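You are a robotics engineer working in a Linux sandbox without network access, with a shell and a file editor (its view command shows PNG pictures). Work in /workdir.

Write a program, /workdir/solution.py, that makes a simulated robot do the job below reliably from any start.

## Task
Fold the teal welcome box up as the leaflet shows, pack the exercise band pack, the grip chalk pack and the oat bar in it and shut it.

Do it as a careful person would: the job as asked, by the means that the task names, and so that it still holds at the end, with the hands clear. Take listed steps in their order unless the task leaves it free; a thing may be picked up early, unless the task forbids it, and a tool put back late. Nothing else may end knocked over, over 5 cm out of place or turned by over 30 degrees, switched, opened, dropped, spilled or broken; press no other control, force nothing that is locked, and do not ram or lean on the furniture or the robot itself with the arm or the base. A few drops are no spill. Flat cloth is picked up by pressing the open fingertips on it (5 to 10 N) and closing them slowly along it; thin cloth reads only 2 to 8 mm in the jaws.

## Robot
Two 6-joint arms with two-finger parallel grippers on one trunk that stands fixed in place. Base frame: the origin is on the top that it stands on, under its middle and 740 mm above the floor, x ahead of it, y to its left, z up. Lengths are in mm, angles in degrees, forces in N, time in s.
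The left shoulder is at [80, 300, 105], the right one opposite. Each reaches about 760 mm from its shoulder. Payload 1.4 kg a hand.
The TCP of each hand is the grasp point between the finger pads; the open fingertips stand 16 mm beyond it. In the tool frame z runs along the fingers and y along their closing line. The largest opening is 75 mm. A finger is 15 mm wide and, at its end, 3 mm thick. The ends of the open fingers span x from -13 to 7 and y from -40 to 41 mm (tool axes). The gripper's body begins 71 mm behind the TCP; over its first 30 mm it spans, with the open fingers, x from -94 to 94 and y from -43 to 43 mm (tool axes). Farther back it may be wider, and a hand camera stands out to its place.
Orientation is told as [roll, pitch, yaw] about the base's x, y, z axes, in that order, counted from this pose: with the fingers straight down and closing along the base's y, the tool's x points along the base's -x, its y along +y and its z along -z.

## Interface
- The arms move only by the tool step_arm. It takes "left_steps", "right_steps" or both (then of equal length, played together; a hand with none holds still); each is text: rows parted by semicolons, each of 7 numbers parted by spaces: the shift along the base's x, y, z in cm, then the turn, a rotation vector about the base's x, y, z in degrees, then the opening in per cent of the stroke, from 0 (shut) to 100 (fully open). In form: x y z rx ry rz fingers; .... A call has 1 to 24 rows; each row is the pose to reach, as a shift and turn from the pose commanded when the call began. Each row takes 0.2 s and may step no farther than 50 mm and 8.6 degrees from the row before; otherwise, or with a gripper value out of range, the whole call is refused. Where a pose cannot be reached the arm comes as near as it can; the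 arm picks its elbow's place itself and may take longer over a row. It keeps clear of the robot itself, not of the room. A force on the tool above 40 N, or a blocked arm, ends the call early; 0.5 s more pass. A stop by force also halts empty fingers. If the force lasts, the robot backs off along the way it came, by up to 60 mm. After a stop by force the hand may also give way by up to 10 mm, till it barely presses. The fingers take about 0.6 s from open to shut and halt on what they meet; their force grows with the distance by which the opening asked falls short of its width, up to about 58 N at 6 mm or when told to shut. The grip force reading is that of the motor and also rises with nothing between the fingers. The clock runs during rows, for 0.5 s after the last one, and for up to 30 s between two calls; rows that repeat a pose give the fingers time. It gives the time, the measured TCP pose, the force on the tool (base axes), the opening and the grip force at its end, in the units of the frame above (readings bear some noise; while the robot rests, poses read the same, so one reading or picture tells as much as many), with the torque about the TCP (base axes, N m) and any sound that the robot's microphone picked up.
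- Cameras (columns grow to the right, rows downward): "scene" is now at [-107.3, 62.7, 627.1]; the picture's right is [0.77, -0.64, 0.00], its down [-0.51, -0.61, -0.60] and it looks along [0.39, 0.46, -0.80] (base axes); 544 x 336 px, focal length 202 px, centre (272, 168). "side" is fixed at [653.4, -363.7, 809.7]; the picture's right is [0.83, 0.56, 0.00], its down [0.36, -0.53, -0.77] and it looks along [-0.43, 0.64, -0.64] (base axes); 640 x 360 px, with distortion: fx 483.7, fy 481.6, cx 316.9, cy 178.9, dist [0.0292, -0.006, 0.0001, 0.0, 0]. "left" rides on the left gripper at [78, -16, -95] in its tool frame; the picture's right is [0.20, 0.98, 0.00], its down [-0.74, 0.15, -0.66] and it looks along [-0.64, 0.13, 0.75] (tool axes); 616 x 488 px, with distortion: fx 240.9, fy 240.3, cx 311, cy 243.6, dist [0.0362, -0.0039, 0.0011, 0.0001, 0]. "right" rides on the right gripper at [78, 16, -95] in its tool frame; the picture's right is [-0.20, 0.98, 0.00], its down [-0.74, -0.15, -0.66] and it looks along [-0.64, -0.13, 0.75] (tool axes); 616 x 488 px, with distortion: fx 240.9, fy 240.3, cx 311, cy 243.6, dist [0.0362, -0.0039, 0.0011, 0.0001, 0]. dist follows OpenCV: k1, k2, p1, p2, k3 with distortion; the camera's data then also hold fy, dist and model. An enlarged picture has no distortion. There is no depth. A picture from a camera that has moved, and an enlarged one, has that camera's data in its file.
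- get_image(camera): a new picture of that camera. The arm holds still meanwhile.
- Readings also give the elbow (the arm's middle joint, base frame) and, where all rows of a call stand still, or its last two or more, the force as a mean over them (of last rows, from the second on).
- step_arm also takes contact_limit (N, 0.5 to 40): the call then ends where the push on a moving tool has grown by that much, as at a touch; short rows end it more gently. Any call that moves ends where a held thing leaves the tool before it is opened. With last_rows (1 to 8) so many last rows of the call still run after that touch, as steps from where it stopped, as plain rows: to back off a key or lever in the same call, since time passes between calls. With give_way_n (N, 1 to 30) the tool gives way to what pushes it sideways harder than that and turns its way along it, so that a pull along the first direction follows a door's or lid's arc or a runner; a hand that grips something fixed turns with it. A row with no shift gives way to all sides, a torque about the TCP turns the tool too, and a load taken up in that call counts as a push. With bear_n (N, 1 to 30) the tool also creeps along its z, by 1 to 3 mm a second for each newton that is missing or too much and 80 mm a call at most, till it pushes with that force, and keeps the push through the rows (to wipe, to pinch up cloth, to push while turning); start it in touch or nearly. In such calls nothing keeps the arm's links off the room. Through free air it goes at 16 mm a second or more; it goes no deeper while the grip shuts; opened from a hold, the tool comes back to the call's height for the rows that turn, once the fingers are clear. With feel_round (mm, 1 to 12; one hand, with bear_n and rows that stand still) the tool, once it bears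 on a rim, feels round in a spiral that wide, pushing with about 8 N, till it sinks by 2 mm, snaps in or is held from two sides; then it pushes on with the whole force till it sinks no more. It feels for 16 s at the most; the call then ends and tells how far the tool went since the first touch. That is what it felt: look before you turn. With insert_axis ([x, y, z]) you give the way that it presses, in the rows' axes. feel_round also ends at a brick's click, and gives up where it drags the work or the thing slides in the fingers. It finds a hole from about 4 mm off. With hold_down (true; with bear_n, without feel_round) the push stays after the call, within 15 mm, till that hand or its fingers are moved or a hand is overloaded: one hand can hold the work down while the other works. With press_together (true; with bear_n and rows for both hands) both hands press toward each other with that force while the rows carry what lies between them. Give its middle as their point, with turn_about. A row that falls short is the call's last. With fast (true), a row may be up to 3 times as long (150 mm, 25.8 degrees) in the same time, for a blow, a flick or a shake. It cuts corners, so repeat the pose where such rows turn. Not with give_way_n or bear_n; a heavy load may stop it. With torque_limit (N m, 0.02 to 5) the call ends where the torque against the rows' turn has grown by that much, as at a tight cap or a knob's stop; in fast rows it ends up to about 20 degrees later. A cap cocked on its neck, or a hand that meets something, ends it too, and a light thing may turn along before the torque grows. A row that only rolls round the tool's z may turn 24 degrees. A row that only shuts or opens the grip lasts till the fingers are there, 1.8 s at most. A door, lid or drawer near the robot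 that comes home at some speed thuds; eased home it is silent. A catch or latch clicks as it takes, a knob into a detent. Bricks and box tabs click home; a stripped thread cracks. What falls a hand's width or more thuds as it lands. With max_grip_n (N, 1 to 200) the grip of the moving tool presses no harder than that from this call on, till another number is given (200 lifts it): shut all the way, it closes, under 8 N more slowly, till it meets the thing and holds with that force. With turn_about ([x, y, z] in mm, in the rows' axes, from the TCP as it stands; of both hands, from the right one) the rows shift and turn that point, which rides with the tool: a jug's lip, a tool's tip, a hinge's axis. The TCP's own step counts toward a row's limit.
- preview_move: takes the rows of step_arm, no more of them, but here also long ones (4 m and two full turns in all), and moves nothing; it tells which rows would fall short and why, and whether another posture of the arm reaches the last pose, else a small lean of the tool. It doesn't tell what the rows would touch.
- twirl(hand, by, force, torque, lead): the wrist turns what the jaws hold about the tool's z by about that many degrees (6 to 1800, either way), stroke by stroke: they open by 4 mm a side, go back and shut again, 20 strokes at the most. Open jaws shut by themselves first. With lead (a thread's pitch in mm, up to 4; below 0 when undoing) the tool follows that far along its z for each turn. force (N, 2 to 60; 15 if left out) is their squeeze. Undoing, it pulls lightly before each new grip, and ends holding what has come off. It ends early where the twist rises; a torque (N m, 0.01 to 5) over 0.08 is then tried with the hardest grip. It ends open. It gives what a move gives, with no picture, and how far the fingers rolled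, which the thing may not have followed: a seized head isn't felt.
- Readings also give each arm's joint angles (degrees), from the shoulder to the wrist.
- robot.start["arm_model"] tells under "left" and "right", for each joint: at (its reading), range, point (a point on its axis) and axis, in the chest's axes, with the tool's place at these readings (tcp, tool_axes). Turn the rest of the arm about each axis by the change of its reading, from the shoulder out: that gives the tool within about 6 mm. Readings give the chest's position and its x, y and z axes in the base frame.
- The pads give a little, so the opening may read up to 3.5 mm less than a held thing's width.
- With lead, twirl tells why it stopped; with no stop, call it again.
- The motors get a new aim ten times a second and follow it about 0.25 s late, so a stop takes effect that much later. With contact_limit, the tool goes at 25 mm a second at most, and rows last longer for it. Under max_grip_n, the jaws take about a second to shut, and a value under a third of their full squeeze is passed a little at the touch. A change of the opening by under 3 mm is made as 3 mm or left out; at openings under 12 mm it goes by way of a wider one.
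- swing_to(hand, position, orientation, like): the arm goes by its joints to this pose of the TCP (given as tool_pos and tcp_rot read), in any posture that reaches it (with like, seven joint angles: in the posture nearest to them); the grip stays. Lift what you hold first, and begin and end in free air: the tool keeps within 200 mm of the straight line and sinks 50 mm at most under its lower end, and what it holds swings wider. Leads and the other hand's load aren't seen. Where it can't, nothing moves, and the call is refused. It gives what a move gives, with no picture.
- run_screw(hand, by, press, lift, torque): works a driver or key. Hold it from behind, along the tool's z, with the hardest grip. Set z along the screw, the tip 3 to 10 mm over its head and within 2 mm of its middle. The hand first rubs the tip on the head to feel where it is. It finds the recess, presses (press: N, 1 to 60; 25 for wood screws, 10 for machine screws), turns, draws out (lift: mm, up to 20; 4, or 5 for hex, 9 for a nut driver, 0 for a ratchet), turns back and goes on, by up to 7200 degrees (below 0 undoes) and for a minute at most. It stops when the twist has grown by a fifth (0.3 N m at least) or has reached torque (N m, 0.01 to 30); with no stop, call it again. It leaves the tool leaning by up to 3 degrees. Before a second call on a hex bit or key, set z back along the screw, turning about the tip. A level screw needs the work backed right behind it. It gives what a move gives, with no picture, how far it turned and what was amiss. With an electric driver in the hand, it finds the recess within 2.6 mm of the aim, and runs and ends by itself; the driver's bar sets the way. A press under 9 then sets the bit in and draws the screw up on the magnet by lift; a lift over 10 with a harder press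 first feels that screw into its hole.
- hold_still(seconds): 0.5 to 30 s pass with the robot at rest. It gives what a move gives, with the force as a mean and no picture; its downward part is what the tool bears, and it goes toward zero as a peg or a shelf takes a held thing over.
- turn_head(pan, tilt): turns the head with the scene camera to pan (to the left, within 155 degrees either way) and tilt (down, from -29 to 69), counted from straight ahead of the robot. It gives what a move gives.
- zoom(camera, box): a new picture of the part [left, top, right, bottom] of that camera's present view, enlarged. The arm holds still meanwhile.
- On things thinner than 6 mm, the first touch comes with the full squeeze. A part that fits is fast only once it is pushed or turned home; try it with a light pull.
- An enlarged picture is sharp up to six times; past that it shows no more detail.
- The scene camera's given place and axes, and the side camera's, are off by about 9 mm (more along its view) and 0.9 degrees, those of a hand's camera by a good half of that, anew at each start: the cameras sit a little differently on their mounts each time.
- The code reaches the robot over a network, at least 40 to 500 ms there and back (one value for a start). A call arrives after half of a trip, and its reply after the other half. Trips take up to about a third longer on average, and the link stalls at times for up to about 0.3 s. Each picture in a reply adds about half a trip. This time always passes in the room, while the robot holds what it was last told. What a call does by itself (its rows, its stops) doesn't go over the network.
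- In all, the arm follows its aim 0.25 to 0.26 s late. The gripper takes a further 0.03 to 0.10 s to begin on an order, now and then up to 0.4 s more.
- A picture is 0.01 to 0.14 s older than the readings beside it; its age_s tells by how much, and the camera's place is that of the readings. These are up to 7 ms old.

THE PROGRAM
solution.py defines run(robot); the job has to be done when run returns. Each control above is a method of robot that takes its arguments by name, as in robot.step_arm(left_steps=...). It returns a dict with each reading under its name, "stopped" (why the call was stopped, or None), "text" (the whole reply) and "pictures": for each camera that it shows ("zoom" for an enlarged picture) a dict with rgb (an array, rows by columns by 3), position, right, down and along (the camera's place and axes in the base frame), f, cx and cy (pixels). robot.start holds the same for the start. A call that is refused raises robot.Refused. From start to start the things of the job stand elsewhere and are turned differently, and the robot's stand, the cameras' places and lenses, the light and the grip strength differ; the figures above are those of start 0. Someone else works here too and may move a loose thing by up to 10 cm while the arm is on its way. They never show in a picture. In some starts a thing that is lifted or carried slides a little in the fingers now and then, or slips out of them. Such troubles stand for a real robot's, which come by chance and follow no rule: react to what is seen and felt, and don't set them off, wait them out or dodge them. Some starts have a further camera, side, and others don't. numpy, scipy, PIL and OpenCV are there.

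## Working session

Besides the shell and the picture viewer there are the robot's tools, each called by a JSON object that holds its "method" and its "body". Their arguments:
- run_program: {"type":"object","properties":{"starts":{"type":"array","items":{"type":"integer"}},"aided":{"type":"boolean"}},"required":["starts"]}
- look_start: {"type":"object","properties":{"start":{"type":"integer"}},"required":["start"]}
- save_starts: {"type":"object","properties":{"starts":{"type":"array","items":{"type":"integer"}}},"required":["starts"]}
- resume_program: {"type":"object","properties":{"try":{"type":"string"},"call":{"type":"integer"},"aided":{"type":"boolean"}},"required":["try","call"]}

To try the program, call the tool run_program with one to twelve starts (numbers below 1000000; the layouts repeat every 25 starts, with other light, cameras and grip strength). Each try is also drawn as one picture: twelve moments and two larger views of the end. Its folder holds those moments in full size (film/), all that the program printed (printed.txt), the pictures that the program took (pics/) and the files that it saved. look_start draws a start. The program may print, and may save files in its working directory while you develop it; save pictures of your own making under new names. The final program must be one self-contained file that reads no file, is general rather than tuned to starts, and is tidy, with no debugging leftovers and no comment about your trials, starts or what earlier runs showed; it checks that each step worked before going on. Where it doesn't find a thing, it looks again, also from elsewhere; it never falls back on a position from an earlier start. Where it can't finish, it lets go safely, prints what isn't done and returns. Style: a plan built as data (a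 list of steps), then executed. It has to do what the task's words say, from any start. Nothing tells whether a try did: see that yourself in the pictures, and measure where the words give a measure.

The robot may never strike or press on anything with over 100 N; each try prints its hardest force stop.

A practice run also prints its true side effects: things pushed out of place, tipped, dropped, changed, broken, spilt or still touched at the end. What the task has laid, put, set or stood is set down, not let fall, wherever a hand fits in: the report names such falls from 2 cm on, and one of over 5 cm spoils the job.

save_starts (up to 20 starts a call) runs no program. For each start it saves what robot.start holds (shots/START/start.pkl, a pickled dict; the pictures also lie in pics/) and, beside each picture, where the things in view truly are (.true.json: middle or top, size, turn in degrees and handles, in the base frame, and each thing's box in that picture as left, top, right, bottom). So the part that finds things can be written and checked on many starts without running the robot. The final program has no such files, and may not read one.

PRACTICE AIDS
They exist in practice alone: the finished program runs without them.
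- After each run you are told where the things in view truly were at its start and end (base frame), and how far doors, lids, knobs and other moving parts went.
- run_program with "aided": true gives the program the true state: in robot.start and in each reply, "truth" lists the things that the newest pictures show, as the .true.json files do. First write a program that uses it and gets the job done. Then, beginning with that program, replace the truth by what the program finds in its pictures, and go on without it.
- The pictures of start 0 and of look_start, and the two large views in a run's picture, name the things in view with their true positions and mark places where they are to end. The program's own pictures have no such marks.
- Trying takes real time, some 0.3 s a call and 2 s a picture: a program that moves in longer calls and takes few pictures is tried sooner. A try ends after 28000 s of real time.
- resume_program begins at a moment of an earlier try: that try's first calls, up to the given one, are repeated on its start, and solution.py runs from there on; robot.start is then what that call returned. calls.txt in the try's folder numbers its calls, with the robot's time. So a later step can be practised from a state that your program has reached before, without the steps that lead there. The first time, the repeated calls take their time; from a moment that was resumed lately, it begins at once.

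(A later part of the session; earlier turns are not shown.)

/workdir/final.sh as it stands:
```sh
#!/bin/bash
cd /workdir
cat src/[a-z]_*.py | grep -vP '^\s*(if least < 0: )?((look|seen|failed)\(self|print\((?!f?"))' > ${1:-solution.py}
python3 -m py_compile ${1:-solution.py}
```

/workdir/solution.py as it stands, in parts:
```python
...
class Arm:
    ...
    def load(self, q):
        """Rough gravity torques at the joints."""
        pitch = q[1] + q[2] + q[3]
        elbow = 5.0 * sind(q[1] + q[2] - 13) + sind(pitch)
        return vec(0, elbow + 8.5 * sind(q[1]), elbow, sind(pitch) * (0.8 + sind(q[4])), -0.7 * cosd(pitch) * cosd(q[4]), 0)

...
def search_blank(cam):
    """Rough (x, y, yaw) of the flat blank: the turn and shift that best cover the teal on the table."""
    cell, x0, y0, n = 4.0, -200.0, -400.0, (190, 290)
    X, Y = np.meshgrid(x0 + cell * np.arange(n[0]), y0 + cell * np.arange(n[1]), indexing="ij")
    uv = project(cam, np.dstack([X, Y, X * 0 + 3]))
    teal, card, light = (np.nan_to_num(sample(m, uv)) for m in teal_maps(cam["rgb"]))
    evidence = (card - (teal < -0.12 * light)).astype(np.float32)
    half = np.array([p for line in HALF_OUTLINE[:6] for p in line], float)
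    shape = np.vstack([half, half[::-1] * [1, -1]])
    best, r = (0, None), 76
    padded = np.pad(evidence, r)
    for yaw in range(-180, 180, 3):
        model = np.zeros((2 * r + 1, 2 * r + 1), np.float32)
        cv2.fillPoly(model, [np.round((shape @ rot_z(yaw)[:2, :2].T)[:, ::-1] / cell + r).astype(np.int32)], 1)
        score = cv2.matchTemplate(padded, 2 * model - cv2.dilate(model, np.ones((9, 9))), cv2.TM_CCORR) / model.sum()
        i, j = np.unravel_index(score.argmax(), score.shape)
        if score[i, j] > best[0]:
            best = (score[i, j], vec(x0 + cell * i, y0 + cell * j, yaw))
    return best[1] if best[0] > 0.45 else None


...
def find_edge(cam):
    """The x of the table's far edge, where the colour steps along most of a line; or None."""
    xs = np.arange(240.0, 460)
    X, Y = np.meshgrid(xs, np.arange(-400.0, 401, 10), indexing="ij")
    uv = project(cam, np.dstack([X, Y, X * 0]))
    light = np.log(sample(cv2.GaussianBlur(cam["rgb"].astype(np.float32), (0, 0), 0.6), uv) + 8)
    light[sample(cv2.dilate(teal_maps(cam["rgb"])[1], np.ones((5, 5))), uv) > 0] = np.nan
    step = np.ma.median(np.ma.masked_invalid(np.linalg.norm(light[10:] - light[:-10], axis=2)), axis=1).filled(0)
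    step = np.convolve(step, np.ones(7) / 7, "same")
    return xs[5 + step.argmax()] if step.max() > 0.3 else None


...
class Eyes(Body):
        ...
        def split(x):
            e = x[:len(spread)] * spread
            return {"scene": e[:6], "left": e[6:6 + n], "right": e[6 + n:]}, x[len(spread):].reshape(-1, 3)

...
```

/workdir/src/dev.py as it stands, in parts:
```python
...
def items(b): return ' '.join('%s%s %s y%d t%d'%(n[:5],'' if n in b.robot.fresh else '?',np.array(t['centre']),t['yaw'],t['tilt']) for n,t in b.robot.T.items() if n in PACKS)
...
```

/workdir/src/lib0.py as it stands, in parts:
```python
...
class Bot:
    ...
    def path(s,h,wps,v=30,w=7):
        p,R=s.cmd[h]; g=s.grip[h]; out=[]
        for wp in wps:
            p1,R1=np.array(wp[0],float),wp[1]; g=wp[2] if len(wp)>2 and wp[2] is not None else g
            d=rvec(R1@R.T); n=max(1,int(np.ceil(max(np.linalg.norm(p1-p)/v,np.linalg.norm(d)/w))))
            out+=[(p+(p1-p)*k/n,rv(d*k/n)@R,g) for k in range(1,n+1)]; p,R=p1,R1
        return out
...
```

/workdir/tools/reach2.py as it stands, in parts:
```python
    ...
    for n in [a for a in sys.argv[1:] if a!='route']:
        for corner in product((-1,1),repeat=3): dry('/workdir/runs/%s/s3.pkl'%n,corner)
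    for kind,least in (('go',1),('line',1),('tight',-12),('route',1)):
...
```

```bash
cd /workdir && cat src/[a-z]_*.py src/dev.py | sed 's/return best\[1\] if best\[0\] > 0.45 else None/return best/; s/return xs\[5 + step.argmax()\] if step.max() > 0.3 else None/return xs[5 + step.argmax()], step.max()/' > tmp/gatelib.py && cat > tools/gates.py <<'E'
import sys,glob,json; sys.path.insert(0,'/workdir/tmp')
from gatelib import *
from PIL import Image
S=[];E=[]
for d in sorted(glob.glob('/workdir/runs/08[0156]_start*')+glob.glob('/workdir/runs/07[158]_start*')):
    f=sorted(glob.glob(d+'/pics/*_scene.png'),key=lambda f:int(f.split('/')[-1].split('_')[0]))[1]
    cam={k:np.array(v) if isinstance(v,list) else v for k,v in json.load(open(f[:-3]+'json')).items()}; cam['rgb']=np.array(Image.open(f).convert('RGB'))
    S.append((round(float(search_blank(cam)[0]),2),d[-12:])); e=find_edge(cam); E.append((round(float(e[1]),2),int(e[0]),d[-12:]))
print(len(S),sorted(S)[:6]); print(sorted(E)[:6]); print(sorted(e[1] for e in E))
E
timeout 500 python3 tools/gates.py; ./final.sh && cp solution.py old/final_087.py && diff old/final_085.py solution.py
```

```text
84 [(0.91, '/075_start70'), (0.93, '/080_start97'), (0.94, '085_start122'), (0.96, '/078_start80'), (0.97, '/080_start93'), (0.99, '086_start130')]
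[(0.74, 326, '/078_start81'), (0.78, 337, '085_start119'), (0.81, 337, '/075_start68'), (0.84, 351, '/080_start96'), (0.85, 327, '/071_start41'), (0.85, 344, '/075_start65')]
[310, 318, 321, 322, 323, 324, 324, 325, 326, 327, 327, 327, 327, 328, 328, 329, 329, 330, 330, 330, 330, 331, 331, 331, 332, 332, 333, 333, 334, 334, 334, 334, 335, 335, 337, 337, 337, 337, 337, 337, 337, 338, 338, 339, 339, 339, 340, 340, 340, 340, 341, 341, 341, 341, 342, 342, 343, 343, 344, 344, 344, 344, 344, 344, 345, 348, 348, 348, 349, 351, 351, 352, 352, 352, 353, 354, 355, 355, 356, 356, 358, 359, 360, 364]
753c753
<     red = cv2.GaussianBlur(cam["rgb"][..., 0].astype(np.float32), (0, 0), 0.6)
---
>     light = cv2.GaussianBlur(cam["rgb"].max(2).astype(np.float32), (0, 0), 0.6)
758c758
<     patch = np.nan_to_num(sample(red, origin + A[..., None] * d + B[..., None] * across))
---
>     patch = np.nan_to_num(sample(light, origin + A[..., None] * d + B[..., None] * across))
835c835
<         if found[0] is not None and found[1] is not None and abs(np.linalg.norm(found[0] - found[1]) / cam["f"] - 0.575) < 0.08:
---
>         if found[0] is not None and found[1] is not None and 0.45 < np.linalg.norm(found[0] - found[1]) / cam["f"] < 0.75:
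971,972c971
<                 if len(self.tips.get(hand, ((), ()))[1]) < 5:
<                     self.see_tips(hand)
---
>                 self.see_tips(hand)
975c974
<         if taken < 7 or hand not in self.tips:
---
>         if taken < 7 or hand not in self.tips or len(self.tips[hand][1]) < 3:
1074,1075c1073,1076
<         q, miss = self.arms[hand].reach(p, R)
<         if miss > 8:
---
>         """Swing to a pose. At the end of a joint's range the tool's direction gives way before its place does."""
>         arm = self.arms[hand]
>         q, miss = arm.solve(p, R, arm.reach(p, R)[0], 40.0)
>         if miss > 10:
1935c1936,1938
<         """Bring the box's middle so far inside the table's edge. At yaw 0 its front wall faces the robot."""
---
>         """Bring the box's middle so far inside the table's edge. At yaw 0 its front wall faces the robot.
> 
>         A step that keeps failing gets the box set more exactly."""
1937c1940
<         for _ in range(5):
---
>         for share in (0.4 if self.again % 3 == 2 else 1, 1, 1, 1, 1):
1939c1942
<             if (np.abs(wrap(self.box - goal)) < within).all():
---
>             if (np.abs(wrap(self.box - goal)) < share * vec(*within)).all():
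```

```bash
cd /workdir && cat src/[a-z]_*.py src/dev.py > tmp/devlib.py && sed -i "s#dry('/workdir/runs/%s/s3.pkl'%n,corner)#dry('/workdir/runs/%s/s3.pkl'%n.split('@')[0],corner,float(n.split('@')[1]) if '@' in n else None)#" tools/reach2.py && (timeout 500 python3 tools/reach2.py 084_start110@360 084_start104@360 > tmp/r1.txt 2>&1 & timeout 500 python3 tools/reach2.py 077_start31@312 067_start23@312 > tmp/r2.txt 2>&1; wait); cat tmp/r1.txt; echo; cat tmp/r2.txt
```

```text
go fold_ear:1348 7.8[110 e360 ++-l] 7.4[104 e360 ++-l] 6.9[110 e360 +--l] n>1: 16/64
go hold_tuck:1790 5.5[110 e360 ++-l] 5.5[110 e360 ++-l] 5.1[104 e360 ++-l] n>1: 26/48
go fold_wing:1804 5.8[110 e360 ++-l] 5.3[104 e360 ++-l] 5.2[110 e360 -+-l] n>1: 12/32
line fold_ear:1349 3.1[110 e360 ++-l] 2.7[104 e360 ++-l] 2.6[110 e360 +--l] n>1: 5/64
line fold_ear:1350 1.6[110 e360 ++-l] 1.2[104 e360 ++-l] 0.9[110 e360 +--l] n>1: 2/320
line release:1380 4.2[110 e360 ++-l] 3.8[104 e360 ++-l] 3.4[110 e360 -+-l] n>1: 12/128
line hold_back:1392 5.5[110 e360 -+-r] 5.0[110 e360 ++-r] 4.3[104 e360 -+-r] n>1: 4/16
line hold_back:1395 5.5[110 e360 -+-r] 5.0[110 e360 ++-r] 4.3[104 e360 -+-r] n>1: 4/16
line hold_back:1399 5.9[110 e360 -+-r] 5.3[110 e360 ++-r] 4.5[104 e360 -+-r] n>1: 4/16
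line fold_wing:1805 1.2[110 e360 ++-l] 0.8[104 e360 ++-l] 0.5[110 e360 -+-l] n>1: 1/32
line fold_wing:1806 1.3[110 e360 ++-l] 0.9[104 e360 ++-l] 0.9[110 e360 ++-l] n>1: 1/192
line fold_wing:1810 2.8[110 e360 ++-l] 2.6[110 e360 -+-l] 2.3[104 e360 ++-l] n>1: 5/32
tight park:1101 -10.8[110 e360 ---r] -10.8[110 e360 ---r] -10.8[110 e360 ---r] n>-12: 88/368

go fold_ear:1348 4.9[23 e312 --+l] 4.2[23 e312 -+-r] 3.8[31 e312 -+-r] n>1: 8/64
go fold_wing:1804 2.1[31 e312 +-+r] 1.9[23 e312 ++-l] 1.7[31 e312 --+r] n>1: 6/32
line fold_ear:1349 3.1[23 e312 --+l] 2.2[23 e312 -+-r] 1.9[31 e312 -+-r] n>1: 3/64
line fold_ear:1350 2.0[23 e312 --+l] 1.0[23 e312 -+-r] 0.8[31 e312 -+-r] n>1: 2/320
line hold_back:1392 6.6[31 e312 -+-r] 6.0[31 e312 ++-r] 5.9[23 e312 -+-r] n>1: 4/16
line hold_back:1395 6.6[31 e312 -+-r] 6.0[31 e312 ++-r] 5.9[23 e312 -+-r] n>1: 4/16
line hold_back:1399 7.2[31 e312 -+-r] 6.5[31 e312 ++-r] 6.4[23 e312 -+-r] n>1: 7/16
tight raise_side:1429 18.1[23 e312 -+-r] 15.3[23 e312 --+l] 15.3[31 e312 -+-r] n>-12: 15/32
```

{"method": "run_program", "body": {"starts": [135,134,124,160]}}

```text
start 135: the program ran to its end; ended at 1219 s after 562 calls; force stops 0; side effects: none; picture: runs/087_start135/film.png
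truly, at the start (base frame, mm): teal welcome box middle [178.0, 208.0, 2.0], turned 90.0 degrees; exercise band pack middle [49.0, 518.0, 17.0], turned 102.0 degrees; teal welcome box inside top [174.0, 208.0, 3.0], turned 90.0 degrees; grip chalk pack middle [138.0, 531.0, 17.0], turned 99.0 degrees; oat bar middle [222.0, 543.0, 16.0], turned 95.0 degrees; teal welcome box right front ear middle [259.0, 317.0, 2.0], turned to -0.0 degrees (shut 90.0, open 0.0); teal welcome box front wall middle [261.0, 208.0, 2.0], turned to 0.0 degrees (shut 90.0, open 0.0); teal welcome box right outer wall middle [178.0, 325.0, 2.0], turned to -0.0 degrees (shut 90.0, open 0.0); teal welcome box right wall top middle [178.0, 358.0, 2.0], turned to 0.0 degrees (shut 90.0, open 0.0); teal welcome box left front ear middle [260.0, 100.0, 2.0], turned to -0.0 degrees (shut 90.0, open 0.0); teal welcome box right inner wall middle [178.0, 390.0, 2.0], turned to 0.0 degrees (shut 90.0, open 0.0); teal welcome box left outer wall middle [179.0, 90.0, 2.0], turned to -0.0 degrees (shut 90.0, open 0.0); teal welcome box right back ear middle [96.0, 316.0, 2.0], turned to 0.0 degrees (shut 90.0, open 0.0); teal welcome box back wall middle [95.0, 208.0, 2.0], turned to -0.0 degrees (shut 90.0, open 0.0); teal welcome box left wall top middle [179.0, 58.0, 2.0], turned to 0.0 degrees (shut 90.0, open 0.0); teal welcome box left inner wall middle [179.0, 26.0, 2.0], turned to 0.0 degrees (shut 90.0, open 0.0)
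truly, at the end (base frame, mm): teal welcome box middle [251.0, 3.0, 2.0], turned -89.0 degrees; exercise band pack middle [252.0, 7.0, 12.0], turned -89.0 degrees; teal welcome box inside top [255.0, 3.0, 3.0], turned -89.0 degrees; grip chalk pack middle [250.0, 6.0, 28.0], turned -88.0 degrees; oat bar middle [253.0, 5.0, 45.0], turned -89.0 degrees; welcome box board middle [143.0, 532.0, 4.0], turned 98.0 degrees; teal welcome box right wall top middle [252.0, -82.0, 60.0], turned to 90.1 degrees (shut 90.0, open 0.0); teal welcome box left wall top middle [249.0, 88.0, 60.0], turned to 87.3 degrees (shut 90.0, open 0.0); teal welcome box right outer wall middle [252.0, -86.0, 31.0], turned to 89.5 degrees (shut 90.0, open 0.0); teal welcome box left outer wall middle [249.0, 91.0, 31.0], turned to 89.5 degrees (shut 90.0, open 0.0); teal welcome box right front ear middle [222.0, -83.0, 29.0], turned to 89.9 degrees (shut 90.0, open 0.0); teal welcome box left front ear middle [218.0, 87.0, 29.0], turned to 89.5 degrees (shut 90.0, open 0.0); teal welcome box right inner wall middle [252.0, -79.0, 31.0], turned to 89.2 degrees (shut 90.0, open 0.0); teal welcome box left inner wall middle [249.0, 84.0, 31.0], turned to 92.0 degrees (shut 90.0, open 0.0); teal welcome box left back ear middle [279.0, 89.0, 29.0], turned to 89.5 degrees (shut 90.0, open 0.0); teal welcome box right back ear middle [282.0, -81.0, 29.0], turned to 90.0 degrees (shut 90.0, open 0.0)
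truly, parts that move: teal welcome box right front ear turns from 90 (shut) to 0 (open) degrees: -0 at the start, -8 to 158.6 on the way, 89.9 at the end; teal welcome box front wall turns from 90 (shut) to 0 (open) degrees: 0 at the start, 0 to 140.3 on the way, 89.3 at the end; teal welcome box right outer wall turns from 90 (shut) to 0 (open) degrees: -0 at the start, -0 to 90.6 on the way, 89.5 at the end; teal welcome box right wall top turns from 90 (shut) to 0 (open) degrees: 0 at the start, 0 to 98.3 on the way, 90.1 at the end; teal welcome box left front ear turns from 90 (shut) to 0 (open) degrees: -0 at the start, -8 to 156.8 on the way, 89.5 at the end; teal welcome box right inner wall turns from 90 (shut) to 0 (open) degrees: 0 at the start, 0 to 107.7 on the way, 89.2 at the end; teal welcome box left outer wall turns from 90 (shut) to 0 (open) degrees: -0 at the start, -0.7 to 90.6 on the way, 89.5 at the end; teal welcome box right back ear turns from 90 (shut) to 0 (open) degrees: 0 at the start, -0.4 to 159.5 on the way, 90 at the end
The box is folded, packed and shut.

start 134: the program ran to its end; ended at 1227 s after 550 calls; force stops 0; side effects: none; picture: runs/087_start134/film.png
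truly, at the start (base frame, mm): teal welcome box middle [243.0, 197.0, 2.0], turned 80.0 degrees; exercise band pack middle [21.0, 606.0, 17.0], turned 76.0 degrees; teal welcome box inside top [239.0, 198.0, 3.0], turned 80.0 degrees; grip chalk pack middle [106.0, 578.0, 17.0], turned 72.0 degrees; oat bar middle [187.0, 552.0, 16.0], turned 69.0 degrees; teal welcome box right front ear middle [342.0, 290.0, 2.0], turned to -0.0 degrees (shut 90.0, open 0.0); teal welcome box front wall middle [324.0, 183.0, 2.0], turned to -0.0 degrees (shut 90.0, open 0.0); teal welcome box right outer wall middle [263.0, 313.0, 2.0], turned to -0.0 degrees (shut 90.0, open 0.0); teal welcome box right wall top middle [269.0, 345.0, 2.0], turned to 0.0 degrees (shut 90.0, open 0.0); teal welcome box right inner wall middle [275.0, 376.0, 2.0], turned to 0.0 degrees (shut 90.0, open 0.0); teal welcome box right back ear middle [181.0, 318.0, 2.0], turned to 0.0 degrees (shut 90.0, open 0.0); teal welcome box left front ear middle [304.0, 76.0, 2.0], turned to -0.0 degrees (shut 90.0, open 0.0); teal welcome box back wall middle [161.0, 212.0, 2.0], turned to -0.0 degrees (shut 90.0, open 0.0); teal welcome box left outer wall middle [222.0, 82.0, 2.0], turned to -0.0 degrees (shut 90.0, open 0.0); teal welcome box right lid wing middle [98.0, 323.0, 2.0], turned to 0.0 degrees (shut 90.0, open 0.0); teal welcome box left wall top middle [217.0, 50.0, 2.0], turned to 0.0 degrees (shut 90.0, open 0.0)
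truly, at the end (base frame, mm): teal welcome box middle [251.0, -2.0, 2.0], turned -89.0 degrees; exercise band pack middle [252.0, 5.0, 12.0], turned -90.0 degrees; teal welcome box inside top [255.0, -2.0, 3.0], turned -89.0 degrees; grip chalk pack middle [253.0, -2.0, 29.0], turned -90.0 degrees; oat bar middle [252.0, 4.0, 45.0], turned -89.0 degrees; teal welcome box right wall top middle [252.0, -87.0, 60.0], turned to 88.4 degrees (shut 90.0, open 0.0); teal welcome box right outer wall middle [253.0, -90.0, 31.0], turned to 89.5 degrees (shut 90.0, open 0.0); teal welcome box left wall top middle [250.0, 84.0, 60.0], turned to 87.0 degrees (shut 90.0, open 0.0); teal welcome box left outer wall middle [250.0, 87.0, 31.0], turned to 89.5 degrees (shut 90.0, open 0.0); teal welcome box right front ear middle [222.0, -87.0, 29.0], turned to 89.7 degrees (shut 90.0, open 0.0); teal welcome box left front ear middle [219.0, 83.0, 29.0], turned to 89.5 degrees (shut 90.0, open 0.0); teal welcome box right inner wall middle [252.0, -83.0, 31.0], turned to 90.8 degrees (shut 90.0, open 0.0); teal welcome box right back ear middle [282.0, -86.0, 29.0], turned to 89.9 degrees (shut 90.0, open 0.0); teal welcome box left inner wall middle [250.0, 80.0, 31.0], turned to 92.3 degrees (shut 90.0, open 0.0); teal welcome box left back ear middle [280.0, 84.0, 29.0], turned to 89.5 degrees (shut 90.0, open 0.0); teal welcome box right lid wing middle [253.0, -74.0, 37.0], turned to 102.7 degrees (shut 90.0, open 0.0)
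truly, parts that move: teal welcome box right front ear turns from 90 (shut) to 0 (open) degrees: -0 at the start, -9.3 to 156.6 on the way, 89.7 at the end; teal welcome box front wall turns from 90 (shut) to 0 (open) degrees: -0 at the start, -0 to 140.9 on the way, 89.3 at the end; teal welcome box right outer wall turns from 90 (shut) to 0 (open) degrees: -0 at the start, -0 to 90.5 on the way, 89.5 at the end; teal welcome box right wall top turns from 90 (shut) to 0 (open) degrees: 0 at the start, 0 to 98.3 on the way, 88.4 at the end; teal welcome box right inner wall turns from 90 (shut) to 0 (open) degrees: 0 at the start, 0 to 108.4 on the way, 90.8 at the end; teal welcome box right back ear turns from 90 (shut) to 0 (open) degrees: 0 at the start, -0.7 to 159.7 on the way, 89.9 at the end; teal welcome box left front ear turns from 90 (shut) to 0 (open) degrees: -0 at the start, -9.3 to 157.8 on the way, 89.5 at the end; teal welcome box back wall turns from 90 (shut) to 0 (open) degrees: -0 at the start, -0.1 to 134.8 on the way, 91.1 at the end
The box is folded, packed and shut.

start 124: the program ran to its end; ended at 1383 s after 596 calls; force stops 0; side effects: none; picture: runs/087_start124/film.png
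truly, at the start (base frame, mm): teal welcome box middle [213.0, 224.0, 2.0], turned 107.0 degrees; exercise band pack middle [8.0, 506.0, 17.0], turned 107.0 degrees; teal welcome box inside top [209.0, 223.0, 3.0], turned 107.0 degrees; grip chalk pack middle [96.0, 527.0, 17.0], turned 103.0 degrees; oat bar middle [178.0, 546.0, 16.0], turned 100.0 degrees; teal welcome box front wall middle [292.0, 247.0, 2.0], turned to 0.0 degrees (shut 90.0, open 0.0); teal welcome box right front ear middle [260.0, 351.0, 2.0], turned to -0.0 degrees (shut 90.0, open 0.0); teal welcome box left front ear middle [322.0, 143.0, 2.0], turned to -0.0 degrees (shut 90.0, open 0.0); teal welcome box right outer wall middle [179.0, 336.0, 2.0], turned to -0.0 degrees (shut 90.0, open 0.0); teal welcome box left outer wall middle [246.0, 111.0, 2.0], turned to -0.0 degrees (shut 90.0, open 0.0); teal welcome box right wall top middle [170.0, 367.0, 2.0], turned to 0.0 degrees (shut 90.0, open 0.0); teal welcome box left wall top middle [255.0, 80.0, 2.0], turned to 0.0 degrees (shut 90.0, open 0.0); teal welcome box right inner wall middle [161.0, 398.0, 2.0], turned to 0.0 degrees (shut 90.0, open 0.0); teal welcome box left inner wall middle [264.0, 50.0, 2.0], turned to 0.0 degrees (shut 90.0, open 0.0); teal welcome box back wall middle [133.0, 200.0, 2.0], turned to -0.0 degrees (shut 90.0, open 0.0); teal welcome box right back ear middle [104.0, 305.0, 2.0], turned to 0.0 degrees (shut 90.0, open 0.0)
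truly, at the end (base frame, mm): teal welcome box middle [249.0, -6.0, 2.0], turned -91.0 degrees; exercise band pack middle [250.0, -2.0, 12.0], turned -91.0 degrees; teal welcome box inside top [253.0, -6.0, 3.0], turned -91.0 degrees; grip chalk pack middle [251.0, 1.0, 29.0], turned -91.0 degrees; oat bar middle [251.0, 1.0, 45.0], turned -91.0 degrees; teal welcome box right wall top middle [248.0, -91.0, 60.0], turned to 89.2 degrees (shut 90.0, open 0.0); teal welcome box right outer wall middle [248.0, -95.0, 31.0], turned to 89.5 degrees (shut 90.0, open 0.0); welcome box board middle [100.0, 528.0, 4.0], turned 103.0 degrees; teal welcome box right front ear middle [218.0, -91.0, 29.0], turned to 89.5 degrees (shut 90.0, open 0.0); teal welcome box left wall top middle [251.0, 79.0, 60.0], turned to 88.1 degrees (shut 90.0, open 0.0); teal welcome box left outer wall middle [251.0, 83.0, 31.0], turned to 89.5 degrees (shut 90.0, open 0.0); teal welcome box right inner wall middle [248.0, -87.0, 31.0], turned to 90.1 degrees (shut 90.0, open 0.0); teal welcome box right back ear middle [278.0, -91.0, 29.0], turned to 89.5 degrees (shut 90.0, open 0.0); teal welcome box left front ear middle [220.0, 80.0, 29.0], turned to 89.5 degrees (shut 90.0, open 0.0); teal welcome box left inner wall middle [251.0, 75.0, 31.0], turned to 91.2 degrees (shut 90.0, open 0.0); teal welcome box left back ear middle [280.0, 79.0, 29.0], turned to 89.5 degrees (shut 90.0, open 0.0)
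truly, parts that move: teal welcome box front wall turns from 90 (shut) to 0 (open) degrees: 0 at the start, 0 to 139.8 on the way, 89.3 at the end; teal welcome box right front ear turns from 90 (shut) to 0 (open) degrees: -0 at the start, -7 to 155.4 on the way, 89.5 at the end; teal welcome box left front ear turns from 90 (shut) to 0 (open) degrees: -0 at the start, -7 to 157.4 on the way, 89.5 at the end; teal welcome box right outer wall turns from 90 (shut) to 0 (open) degrees: -0 at the start, -0 to 90.5 on the way, 89.5 at the end; teal welcome box left outer wall turns from 90 (shut) to 0 (open) degrees: -0 at the start, -0.9 to 90.6 on the way, 89.5 at the end; teal welcome box right wall top turns from 90 (shut) to 0 (open) degrees: 0 at the start, 0 to 98.1 on the way, 89.2 at the end; teal welcome box left wall top turns from 90 (shut) to 0 (open) degrees: 0 at the start, -0.1 to 90.7 on the way, 88.1 at the end; teal welcome box right inner wall turns from 90 (shut) to 0 (open) degrees: 0 at the start, 0 to 107.4 on the way, 90.1 at the end
Could not stand the front and back walls up: the back is not folded far enough.
The box is folded, packed and shut.

start 160: the program ran to its end; ended at 1409 s after 622 calls; force stops 0; side effects: none; picture: runs/087_start160/film.png
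truly, at the start (base frame, mm): teal welcome box middle [178.0, 208.0, 2.0], turned 90.0 degrees; exercise band pack middle [49.0, 518.0, 17.0], turned 102.0 degrees; teal welcome box inside top [174.0, 208.0, 3.0], turned 90.0 degrees; grip chalk pack middle [138.0, 531.0, 17.0], turned 99.0 degrees; oat bar middle [222.0, 543.0, 16.0], turned 95.0 degrees; teal welcome box right front ear middle [259.0, 317.0, 2.0], turned to -0.0 degrees (shut 90.0, open 0.0); teal welcome box front wall middle [261.0, 208.0, 2.0], turned to 0.0 degrees (shut 90.0, open 0.0); teal welcome box right outer wall middle [178.0, 325.0, 2.0], turned to -0.0 degrees (shut 90.0, open 0.0); teal welcome box right wall top middle [178.0, 358.0, 2.0], turned to 0.0 degrees (shut 90.0, open 0.0); teal welcome box left front ear middle [260.0, 100.0, 2.0], turned to -0.0 degrees (shut 90.0, open 0.0); teal welcome box right inner wall middle [178.0, 390.0, 2.0], turned to 0.0 degrees (shut 90.0, open 0.0); teal welcome box left outer wall middle [179.0, 90.0, 2.0], turned to -0.0 degrees (shut 90.0, open 0.0); teal welcome box right back ear middle [96.0, 316.0, 2.0], turned to 0.0 degrees (shut 90.0, open 0.0); teal welcome box back wall middle [95.0, 208.0, 2.0], turned to -0.0 degrees (shut 90.0, open 0.0); teal welcome box left wall top middle [179.0, 58.0, 2.0], turned to 0.0 degrees (shut 90.0, open 0.0); teal welcome box left inner wall middle [179.0, 26.0, 2.0], turned to 0.0 degrees (shut 90.0, open 0.0)
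truly, at the end (base frame, mm): teal welcome box middle [246.0, 1.0, 2.0], turned -90.0 degrees; exercise band pack middle [252.0, 1.0, 12.0], turned -90.0 degrees; teal welcome box inside top [250.0, 1.0, 3.0], turned -90.0 degrees; grip chalk pack middle [250.0, 11.0, 29.0], turned -90.0 degrees; oat bar middle [248.0, 4.0, 45.0], turned -90.0 degrees; welcome box board middle [143.0, 532.0, 4.0], turned 98.0 degrees; teal welcome box left wall top middle [246.0, 87.0, 60.0], turned to 87.8 degrees (shut 90.0, open 0.0); teal welcome box right wall top middle [246.0, -84.0, 60.0], turned to 88.1 degrees (shut 90.0, open 0.0); teal welcome box left outer wall middle [246.0, 90.0, 31.0], turned to 89.5 degrees (shut 90.0, open 0.0); teal welcome box right outer wall middle [246.0, -87.0, 31.0], turned to 89.5 degrees (shut 90.0, open 0.0); teal welcome box left front ear middle [215.0, 87.0, 30.0], turned to 89.5 degrees (shut 90.0, open 0.0); teal welcome box right front ear middle [216.0, -84.0, 30.0], turned to 89.6 degrees (shut 90.0, open 0.0); teal welcome box left inner wall middle [246.0, 83.0, 31.0], turned to 91.4 degrees (shut 90.0, open 0.0); teal welcome box left back ear middle [276.0, 87.0, 29.0], turned to 89.5 degrees (shut 90.0, open 0.0); teal welcome box right inner wall middle [246.0, -80.0, 31.0], turned to 91.2 degrees (shut 90.0, open 0.0); teal welcome box right back ear middle [276.0, -84.0, 29.0], turned to 89.6 degrees (shut 90.0, open 0.0)
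truly, parts that move: teal welcome box right front ear turns from 90 (shut) to 0 (open) degrees: -0 at the start, -8.6 to 159 on the way, 89.6 at the end; teal welcome box front wall turns from 90 (shut) to 0 (open) degrees: 0 at the start, 0 to 140.6 on the way, 89.2 at the end; teal welcome box right outer wall turns from 90 (shut) to 0 (open) degrees: -0 at the start, -0 to 90.5 on the way, 89.5 at the end; teal welcome box right wall top turns from 90 (shut) to 0 (open) degrees: 0 at the start, 0 to 98.2 on the way, 88.1 at the end; teal welcome box left front ear turns from 90 (shut) to 0 (open) degrees: -0 at the start, -8.6 to 156 on the way, 89.5 at the end; teal welcome box right inner wall turns from 90 (shut) to 0 (open) degrees: 0 at the start, 0 to 108 on the way, 91.2 at the end; teal welcome box left outer wall turns from 90 (shut) to 0 (open) degrees: -0 at the start, -0.7 to 90.5 on the way, 89.5 at the end; teal welcome box right back ear turns from 90 (shut) to 0 (open) degrees: 0 at the start, 0 to 159.1 on the way, 89.6 at the end
Could not pack the oat bar: the oat bar does not get to the box.
The box is folded, packed and shut.
```

{"method": "run_program", "body": {"starts": [136,137,138,139,140,141,142,143,144,145,146,147]}}

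```text
start 136: the program ran to its end; ended at 1258 s after 568 calls; force stops 0; side effects: none; picture: runs/088_start136/film.png
truly, at the start (base frame, mm): teal welcome box middle [215.0, 183.0, 2.0], turned 68.0 degrees; exercise band pack middle [48.0, 537.0, 17.0], turned 117.0 degrees; teal welcome box inside top [211.0, 184.0, 3.0], turned 68.0 degrees; grip chalk pack middle [131.0, 573.0, 17.0], turned 114.0 degrees; oat bar middle [209.0, 606.0, 16.0], turned 110.0 degrees; teal welcome box right front ear middle [331.0, 253.0, 2.0], turned to -0.0 degrees (shut 90.0, open 0.0); teal welcome box right inner wall middle [283.0, 351.0, 2.0], turned to 0.0 degrees (shut 90.0, open 0.0); teal welcome box right wall top middle [271.0, 322.0, 2.0], turned to 0.0 degrees (shut 90.0, open 0.0); teal welcome box right outer wall middle [259.0, 292.0, 2.0], turned to -0.0 degrees (shut 90.0, open 0.0); teal welcome box front wall middle [292.0, 152.0, 2.0], turned to 0.0 degrees (shut 90.0, open 0.0); teal welcome box right back ear middle [180.0, 314.0, 2.0], turned to 0.0 degrees (shut 90.0, open 0.0); teal welcome box back wall middle [138.0, 214.0, 2.0], turned to -0.0 degrees (shut 90.0, open 0.0); teal welcome box left front ear middle [250.0, 52.0, 2.0], turned to -0.0 degrees (shut 90.0, open 0.0); teal welcome box right lid wing middle [99.0, 335.0, 2.0], turned to 0.0 degrees (shut 90.0, open 0.0); teal welcome box left outer wall middle [171.0, 74.0, 2.0], turned to -0.0 degrees (shut 90.0, open 0.0); teal welcome box lid middle [63.0, 244.0, 2.0], turned to -0.0 degrees (shut 90.0, open 0.0)
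truly, at the end (base frame, mm): teal welcome box middle [254.0, -3.0, 2.0], turned -91.0 degrees; exercise band pack middle [256.0, 2.0, 12.0], turned -91.0 degrees; teal welcome box inside top [258.0, -3.0, 3.0], turned -91.0 degrees; grip chalk pack middle [258.0, 6.0, 29.0], turned -91.0 degrees; oat bar middle [257.0, 1.0, 45.0], turned -91.0 degrees; teal welcome box right wall top middle [253.0, -88.0, 60.0], turned to 88.4 degrees (shut 90.0, open 0.0); teal welcome box right outer wall middle [253.0, -91.0, 31.0], turned to 89.5 degrees (shut 90.0, open 0.0); teal welcome box right front ear middle [222.0, -87.0, 29.0], turned to 89.8 degrees (shut 90.0, open 0.0); teal welcome box right inner wall middle [253.0, -84.0, 31.0], turned to 90.9 degrees (shut 90.0, open 0.0); teal welcome box right back ear middle [282.0, -88.0, 29.0], turned to 90.0 degrees (shut 90.0, open 0.0); teal welcome box left wall top middle [255.0, 83.0, 60.0], turned to 87.4 degrees (shut 90.0, open 0.0); teal welcome box left outer wall middle [255.0, 86.0, 31.0], turned to 89.5 degrees (shut 90.0, open 0.0); teal welcome box left front ear middle [224.0, 83.0, 29.0], turned to 89.5 degrees (shut 90.0, open 0.0); teal welcome box right lid wing middle [254.0, -76.0, 36.0], turned to 101.2 degrees (shut 90.0, open 0.0); teal welcome box left inner wall middle [255.0, 79.0, 31.0], turned to 91.9 degrees (shut 90.0, open 0.0); welcome box board middle [135.0, 575.0, 4.0], turned 113.0 degrees
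truly, parts that move: teal welcome box right front ear turns from 90 (shut) to 0 (open) degrees: -0 at the start, -8.9 to 156.6 on the way, 89.8 at the end; teal welcome box right inner wall turns from 90 (shut) to 0 (open) degrees: 0 at the start, 0 to 105.4 on the way, 90.9 at the end; teal welcome box right wall top turns from 90 (shut) to 0 (open) degrees: 0 at the start, 0 to 98.3 on the way, 88.4 at the end; teal welcome box right outer wall turns from 90 (shut) to 0 (open) degrees: -0 at the start, -0 to 90.5 on the way, 89.5 at the end; teal welcome box front wall turns from 90 (shut) to 0 (open) degrees: 0 at the start, 0 to 140.7 on the way, 89.3 at the end; teal welcome box right back ear turns from 90 (shut) to 0 (open) degrees: 0 at the start, 0 to 159.1 on the way, 90 at the end; teal welcome box back wall turns from 90 (shut) to 0 (open) degrees: -0 at the start, -0.1 to 132.1 on the way, 91.1 at the end; teal welcome box left front ear turns from 90 (shut) to 0 (open) degrees: -0 at the start, -8.9 to 154.2 on the way, 89.5 at the end
The box is folded, packed and shut.

start 137: the program ran to its end; ended at 1469 s after 568 calls; force stops 0; side effects: none; picture: runs/088_start137/film.png
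truly, at the start (base frame, mm): teal welcome box middle [199.0, 216.0, 2.0], turned 103.0 degrees; exercise band pack middle [18.0, 498.0, 17.0], turned 106.0 degrees; teal welcome box inside top [195.0, 215.0, 3.0], turned 103.0 degrees; grip chalk pack middle [105.0, 517.0, 17.0], turned 103.0 degrees; oat bar middle [188.0, 536.0, 16.0], turned 99.0 degrees; teal welcome box front wall middle [280.0, 235.0, 2.0], turned to 0.0 degrees (shut 90.0, open 0.0); teal welcome box right front ear middle [253.0, 341.0, 2.0], turned to -0.0 degrees (shut 90.0, open 0.0); teal welcome box left front ear middle [304.0, 129.0, 2.0], turned to -0.0 degrees (shut 90.0, open 0.0); teal welcome box right outer wall middle [172.0, 330.0, 2.0], turned to -0.0 degrees (shut 90.0, open 0.0); teal welcome box right wall top middle [164.0, 362.0, 2.0], turned to 0.0 degrees (shut 90.0, open 0.0); teal welcome box left outer wall middle [227.0, 102.0, 2.0], turned to -0.0 degrees (shut 90.0, open 0.0); teal welcome box right inner wall middle [157.0, 393.0, 2.0], turned to 0.0 degrees (shut 90.0, open 0.0); teal welcome box left wall top middle [234.0, 70.0, 2.0], turned to 0.0 degrees (shut 90.0, open 0.0); teal welcome box back wall middle [118.0, 197.0, 2.0], turned to -0.0 degrees (shut 90.0, open 0.0); teal welcome box left inner wall middle [242.0, 39.0, 2.0], turned to 0.0 degrees (shut 90.0, open 0.0); teal welcome box right back ear middle [95.0, 302.0, 2.0], turned to 0.0 degrees (shut 90.0, open 0.0)
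truly, at the end (base frame, mm): teal welcome box middle [252.0, -7.0, 2.0], turned -90.0 degrees; exercise band pack middle [252.0, -5.0, 12.0], turned -90.0 degrees; teal welcome box inside top [256.0, -7.0, 3.0], turned -90.0 degrees; grip chalk pack middle [254.0, -7.0, 29.0], turned -89.0 degrees; oat bar middle [255.0, -7.0, 45.0], turned -90.0 degrees; welcome box board middle [110.0, 518.0, 4.0], turned 103.0 degrees; teal welcome box right wall top middle [252.0, -92.0, 60.0], turned to 88.6 degrees (shut 90.0, open 0.0); teal welcome box right outer wall middle [252.0, -96.0, 31.0], turned to 89.5 degrees (shut 90.0, open 0.0); teal welcome box right front ear middle [222.0, -92.0, 29.0], turned to 89.8 degrees (shut 90.0, open 0.0); teal welcome box left wall top middle [251.0, 78.0, 60.0], turned to 86.4 degrees (shut 90.0, open 0.0); teal welcome box left outer wall middle [251.0, 82.0, 31.0], turned to 89.5 degrees (shut 90.0, open 0.0); teal welcome box right inner wall middle [252.0, -88.0, 31.0], turned to 90.7 degrees (shut 90.0, open 0.0); teal welcome box right back ear middle [282.0, -92.0, 29.0], turned to 89.7 degrees (shut 90.0, open 0.0); teal welcome box left front ear middle [220.0, 78.0, 29.0], turned to 89.5 degrees (shut 90.0, open 0.0); teal welcome box left inner wall middle [251.0, 74.0, 31.0], turned to 92.9 degrees (shut 90.0, open 0.0); teal welcome box left back ear middle [281.0, 78.0, 29.0], turned to 89.5 degrees (shut 90.0, open 0.0)
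truly, parts that move: teal welcome box front wall turns from 90 (shut) to 0 (open) degrees: 0 at the start, 0 to 140.4 on the way, 89.2 at the end; teal welcome box right front ear turns from 90 (shut) to 0 (open) degrees: -0 at the start, -8.3 to 157.7 on the way, 89.8 at the end; teal welcome box left front ear turns from 90 (shut) to 0 (open) degrees: -0 at the start, -8.3 to 155.2 on the way, 89.5 at the end; teal welcome box right outer wall turns from 90 (shut) to 0 (open) degrees: -0 at the start, -0 to 90.6 on the way, 89.5 at the end; teal welcome box right wall top turns from 90 (shut) to 0 (open) degrees: 0 at the start, 0 to 98.4 on the way, 88.6 at the end; teal welcome box left outer wall turns from 90 (shut) to 0 (open) degrees: -0 at the start, -0.6 to 90.5 on the way, 89.5 at the end; teal welcome box right inner wall turns from 90 (shut) to 0 (open) degrees: 0 at the start, 0 to 108.3 on the way, 90.7 at the end; teal welcome box left wall top turns from 90 (shut) to 0 (open) degrees: 0 at the start, -0.3 to 92.4 on the way, 86.4 at the end
The box is folded, packed and shut.

start 138: the program ran to its end; ended at 1393 s after 600 calls; force stops 0; side effects: none; picture: runs/088_start138/film.png
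truly, at the start (base frame, mm): teal welcome box middle [232.0, 243.0, 2.0], turned 90.0 degrees; exercise band pack middle [52.0, 560.0, 17.0], turned 99.0 degrees; teal welcome box inside top [228.0, 243.0, 3.0], turned 90.0 degrees; grip chalk pack middle [142.0, 568.0, 17.0], turned 95.0 degrees; oat bar middle [226.0, 575.0, 16.0], turned 92.0 degrees; teal welcome box front wall middle [314.0, 244.0, 2.0], turned to 0.0 degrees (shut 90.0, open 0.0); teal welcome box right front ear middle [313.0, 352.0, 2.0], turned to -0.0 degrees (shut 90.0, open 0.0); teal welcome box left front ear middle [313.0, 135.0, 2.0], turned to -0.0 degrees (shut 90.0, open 0.0); teal welcome box right outer wall middle [232.0, 361.0, 2.0], turned to -0.0 degrees (shut 90.0, open 0.0); teal welcome box right wall top middle [232.0, 393.0, 2.0], turned to 0.0 degrees (shut 90.0, open 0.0); teal welcome box right inner wall middle [231.0, 425.0, 2.0], turned to 0.0 degrees (shut 90.0, open 0.0); teal welcome box left outer wall middle [232.0, 126.0, 2.0], turned to -0.0 degrees (shut 90.0, open 0.0); teal welcome box back wall middle [148.0, 243.0, 2.0], turned to -0.0 degrees (shut 90.0, open 0.0); teal welcome box right back ear middle [150.0, 352.0, 2.0], turned to 0.0 degrees (shut 90.0, open 0.0); teal welcome box left wall top middle [232.0, 94.0, 2.0], turned to 0.0 degrees (shut 90.0, open 0.0); teal welcome box left inner wall middle [232.0, 62.0, 2.0], turned to 0.0 degrees (shut 90.0, open 0.0)
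truly, at the end (base frame, mm): teal welcome box middle [246.0, -10.0, 2.0], turned -93.0 degrees; exercise band pack middle [248.0, -5.0, 12.0], turned -93.0 degrees; teal welcome box inside top [250.0, -10.0, 3.0], turned -93.0 degrees; grip chalk pack middle [248.0, 5.0, 29.0], turned -93.0 degrees; oat bar middle [250.0, -4.0, 45.0], turned -93.0 degrees; teal welcome box right wall top middle [242.0, -95.0, 60.0], turned to 89.3 degrees (shut 90.0, open 0.0); teal welcome box right outer wall middle [242.0, -98.0, 31.0], turned to 89.5 degrees (shut 90.0, open 0.0); teal welcome box right back ear middle [272.0, -96.0, 29.0], turned to 89.8 degrees (shut 90.0, open 0.0); teal welcome box right front ear middle [212.0, -93.0, 29.0], turned to 89.8 degrees (shut 90.0, open 0.0); teal welcome box right inner wall middle [242.0, -91.0, 31.0], turned to 90.0 degrees (shut 90.0, open 0.0); teal welcome box left wall top middle [250.0, 75.0, 60.0], turned to 87.2 degrees (shut 90.0, open 0.0); teal welcome box left outer wall middle [250.0, 79.0, 31.0], turned to 89.5 degrees (shut 90.0, open 0.0); teal welcome box left front ear middle [219.0, 77.0, 29.0], turned to 89.5 degrees (shut 90.0, open 0.0); teal welcome box right lid wing middle [244.0, -82.0, 37.0], turned to 103.2 degrees (shut 90.0, open 0.0); teal welcome box left inner wall middle [250.0, 72.0, 31.0], turned to 92.1 degrees (shut 90.0, open 0.0); teal welcome box left back ear middle [279.0, 74.0, 29.0], turned to 89.5 degrees (shut 90.0, open 0.0)
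truly, parts that move: teal welcome box front wall turns from 90 (shut) to 0 (open) degrees: 0 at the start, 0 to 141.3 on the way, 89.4 at the end; teal welcome box right front ear turns from 90 (shut) to 0 (open) degrees: -0 at the start, -10.2 to 158.3 on the way, 89.8 at the end; teal welcome box left front ear turns from 90 (shut) to 0 (open) degrees: -0 at the start, -10.2 to 156.2 on the way, 89.5 at the end; teal welcome box right outer wall turns from 90 (shut) to 0 (open) degrees: -0 at the start, -0 to 90.5 on the way, 89.5 at the end; teal welcome box right wall top turns from 90 (shut) to 0 (open) degrees: 0 at the start, 0 to 98.3 on the way, 89.3 at the end; teal welcome box right inner wall turns from 90 (shut) to 0 (open) degrees: 0 at the start, 0 to 107.1 on the way, 90 at the end; teal welcome box left outer wall turns from 90 (shut) to 0 (open) degrees: -0 at the start, -0.6 to 90.6 on the way, 89.5 at the end; teal welcome box back wall turns from 90 (shut) to 0 (open) degrees: -0 at the start, -0 to 133.8 on the way, 91 at the end
The box is folded, packed and shut.

start 139: the program ran to its end; ended at 1603 s after 612 calls; force stops 0; side effects: none; picture: runs/088_start139/film.png
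truly, at the start (base frame, mm): teal welcome box middle [237.0, 230.0, 2.0], turned 96.0 degrees; exercise band pack middle [61.0, 606.0, 17.0], turned 81.0 degrees; teal welcome box inside top [233.0, 230.0, 3.0], turned 96.0 degrees; grip chalk pack middle [149.0, 586.0, 17.0], turned 78.0 degrees; oat bar middle [232.0, 568.0, 16.0], turned 74.0 degrees; teal welcome box front wall middle [319.0, 239.0, 2.0], turned to 0.0 degrees (shut 90.0, open 0.0); teal welcome box right front ear middle [306.0, 347.0, 2.0], turned to -0.0 degrees (shut 90.0, open 0.0); teal welcome box left front ear middle [329.0, 131.0, 2.0], turned to -0.0 degrees (shut 90.0, open 0.0); teal welcome box right outer wall middle [224.0, 347.0, 2.0], turned to -0.0 degrees (shut 90.0, open 0.0); teal welcome box right wall top middle [220.0, 379.0, 2.0], turned to 0.0 degrees (shut 90.0, open 0.0); teal welcome box right inner wall middle [217.0, 411.0, 2.0], turned to 0.0 degrees (shut 90.0, open 0.0); teal welcome box left outer wall middle [249.0, 113.0, 2.0], turned to -0.0 degrees (shut 90.0, open 0.0); teal welcome box back wall middle [154.0, 221.0, 2.0], turned to -0.0 degrees (shut 90.0, open 0.0); teal welcome box right back ear middle [144.0, 329.0, 2.0], turned to 0.0 degrees (shut 90.0, open 0.0); teal welcome box left wall top middle [253.0, 81.0, 2.0], turned to 0.0 degrees (shut 90.0, open 0.0); teal welcome box left inner wall middle [256.0, 50.0, 2.0], turned to 0.0 degrees (shut 90.0, open 0.0)
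truly, at the end (base frame, mm): teal welcome box middle [242.0, -4.0, 2.0], turned -91.0 degrees; exercise band pack middle [244.0, -1.0, 12.0], turned -91.0 degrees; teal welcome box inside top [246.0, -4.0, 3.0], turned -91.0 degrees; grip chalk pack middle [244.0, -2.0, 29.0], turned -91.0 degrees; oat bar middle [242.0, -3.0, 45.0], turned -91.0 degrees; teal welcome box right wall top middle [241.0, -89.0, 60.0], turned to 88.9 degrees (shut 90.0, open 0.0); teal welcome box right outer wall middle [241.0, -92.0, 31.0], turned to 89.5 degrees (shut 90.0, open 0.0); teal welcome box right front ear middle [210.0, -89.0, 29.0], turned to 89.6 degrees (shut 90.0, open 0.0); teal welcome box right back ear middle [271.0, -89.0, 29.0], turned to 89.6 degrees (shut 90.0, open 0.0); teal welcome box right inner wall middle [241.0, -85.0, 31.0], turned to 90.4 degrees (shut 90.0, open 0.0); teal welcome box left wall top middle [243.0, 81.0, 60.0], turned to 88.2 degrees (shut 90.0, open 0.0); teal welcome box left outer wall middle [243.0, 85.0, 31.0], turned to 89.5 degrees (shut 90.0, open 0.0); teal welcome box left front ear middle [212.0, 82.0, 29.0], turned to 89.5 degrees (shut 90.0, open 0.0); teal welcome box right lid wing middle [242.0, -76.0, 37.0], turned to 102.4 degrees (shut 90.0, open 0.0); teal welcome box left inner wall middle [243.0, 77.0, 31.0], turned to 91.1 degrees (shut 90.0, open 0.0); teal welcome box left back ear middle [273.0, 81.0, 29.0], turned to 89.5 degrees (shut 90.0, open 0.0)
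truly, parts that move: teal welcome box front wall turns from 90 (shut) to 0 (open) degrees: 0 at the start, 0 to 140.5 on the way, 89.3 at the end; teal welcome box right front ear turns from 90 (shut) to 0 (open) degrees: -0 at the start, -8.6 to 158.2 on the way, 89.6 at the end; teal welcome box left front ear turns from 90 (shut) to 0 (open) degrees: -0 at the start, -8.6 to 154.9 on the way, 89.5 at the end; teal welcome box right outer wall turns from 90 (shut) to 0 (open) degrees: -0 at the start, -0 to 90.5 on the way, 89.5 at the end; teal welcome box right wall top turns from 90 (shut) to 0 (open) degrees: 0 at the start, 0 to 98.4 on the way, 88.9 at the end; teal welcome box right inner wall turns from 90 (shut) to 0 (open) degrees: 0 at the start, 0 to 106.2 on the way, 90.4 at the end; teal welcome box left outer wall turns from 90 (shut) to 0 (open) degrees: -0 at the start, -0.5 to 90.5 on the way, 89.5 at the end; teal welcome box back wall turns from 90 (shut) to 0 (open) degrees: -0 at the start, -0.2 to 133.9 on the way, 91.1 at the end
Could not pack the oat bar: the oat bar does not get to the box.
The box is folded, packed and shut.

start 140: the program ran to its end; ended at 1764 s after 677 calls; force stops 0; side effects: none; picture: runs/088_start140/film.png
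truly, at the start (base frame, mm): teal welcome box middle [207.0, 192.0, 2.0], turned 106.0 degrees; exercise band pack middle [26.0, 548.0, 17.0], turned 102.0 degrees; teal welcome box inside top [203.0, 191.0, 3.0], turned 106.0 degrees; grip chalk pack middle [115.0, 560.0, 17.0], turned 98.0 degrees; oat bar middle [199.0, 572.0, 16.0], turned 95.0 degrees; teal welcome box front wall middle [286.0, 216.0, 2.0], turned to 0.0 degrees (shut 90.0, open 0.0); teal welcome box right front ear middle [255.0, 320.0, 2.0], turned to -0.0 degrees (shut 90.0, open 0.0); teal welcome box left front ear middle [316.0, 111.0, 2.0], turned to -0.0 degrees (shut 90.0, open 0.0); teal welcome box right outer wall middle [174.0, 305.0, 2.0], turned to -0.0 degrees (shut 90.0, open 0.0); teal welcome box right wall top middle [165.0, 336.0, 2.0], turned to 0.0 degrees (shut 90.0, open 0.0); teal welcome box right inner wall middle [156.0, 367.0, 2.0], turned to 0.0 degrees (shut 90.0, open 0.0); teal welcome box left outer wall middle [240.0, 80.0, 2.0], turned to -0.0 degrees (shut 90.0, open 0.0); teal welcome box left wall top middle [249.0, 49.0, 2.0], turned to 0.0 degrees (shut 90.0, open 0.0); teal welcome box back wall middle [127.0, 169.0, 2.0], turned to -0.0 degrees (shut 90.0, open 0.0); teal welcome box right back ear middle [98.0, 274.0, 2.0], turned to 0.0 degrees (shut 90.0, open 0.0); teal welcome box left inner wall middle [258.0, 18.0, 2.0], turned to 0.0 degrees (shut 90.0, open 0.0)
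truly, at the end (base frame, mm): teal welcome box middle [241.0, -12.0, 2.0], turned -91.0 degrees; exercise band pack middle [247.0, -15.0, 12.0], turned -91.0 degrees; teal welcome box inside top [245.0, -12.0, 3.0], turned -91.0 degrees; grip chalk pack middle [242.0, -11.0, 29.0], turned -92.0 degrees; oat bar middle [241.0, -11.0, 45.0], turned -91.0 degrees; teal welcome box right wall top middle [239.0, -97.0, 60.0], turned to 89.9 degrees (shut 90.0, open 0.0); teal welcome box right outer wall middle [239.0, -101.0, 31.0], turned to 89.5 degrees (shut 90.0, open 0.0); teal welcome box right front ear middle [208.0, -97.0, 29.0], turned to 89.6 degrees (shut 90.0, open 0.0); teal welcome box right back ear middle [269.0, -98.0, 29.0], turned to 89.7 degrees (shut 90.0, open 0.0); teal welcome box right inner wall middle [239.0, -94.0, 31.0], turned to 89.4 degrees (shut 90.0, open 0.0); teal welcome box right lid wing middle [240.0, -86.0, 36.0], turned to 99.8 degrees (shut 90.0, open 0.0); teal welcome box left wall top middle [243.0, 73.0, 60.0], turned to 87.5 degrees (shut 90.0, open 0.0); teal welcome box left outer wall middle [243.0, 76.0, 31.0], turned to 89.5 degrees (shut 90.0, open 0.0); teal welcome box left front ear middle [212.0, 74.0, 29.0], turned to 89.5 degrees (shut 90.0, open 0.0); welcome box board middle [120.0, 561.0, 4.0], turned 98.0 degrees; teal welcome box left inner wall middle [243.0, 69.0, 31.0], turned to 91.8 degrees (shut 90.0, open 0.0)
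truly, parts that move: teal welcome box front wall turns from 90 (shut) to 0 (open) degrees: 0 at the start, 0 to 140.4 on the way, 89.3 at the end; teal welcome box right front ear turns from 90 (shut) to 0 (open) degrees: -0 at the start, -8.2 to 157.4 on the way, 89.6 at the end; teal welcome box left front ear turns from 90 (shut) to 0 (open) degrees: -0 at the start, -8.2 to 157.7 on the way, 89.5 at the end; teal welcome box right outer wall turns from 90 (shut) to 0 (open) degrees: -0 at the start, -0 to 90.5 on the way, 89.5 at the end; teal welcome box right wall top turns from 90 (shut) to 0 (open) degrees: 0 at the start, 0 to 98.2 on the way, 89.9 at the end; teal welcome box right inner wall turns from 90 (shut) to 0 (open) degrees: 0 at the start, 0 to 108 on the way, 89.4 at the end; teal welcome box left outer wall turns from 90 (shut) to 0 (open) degrees: -0 at the start, -0.7 to 90.6 on the way, 89.5 at the end; teal welcome box left wall top turns from 90 (shut) to 0 (open) degrees: 0 at the start, -0.1 to 94.8 on the way, 87.5 at the end
Could not roll the right wall over: the side wall does not go home.
Could not pack the exercise band pack: the exercise band pack does not get to the box.
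Could not pack the grip chalk pack: the grip chalk pack is not in the jaws.
The box is folded, packed and shut.

start 141: the program ran to its end; ended at 1448 s after 624 calls; force stops 0; side effects: none; picture: runs/088_start141/film.png
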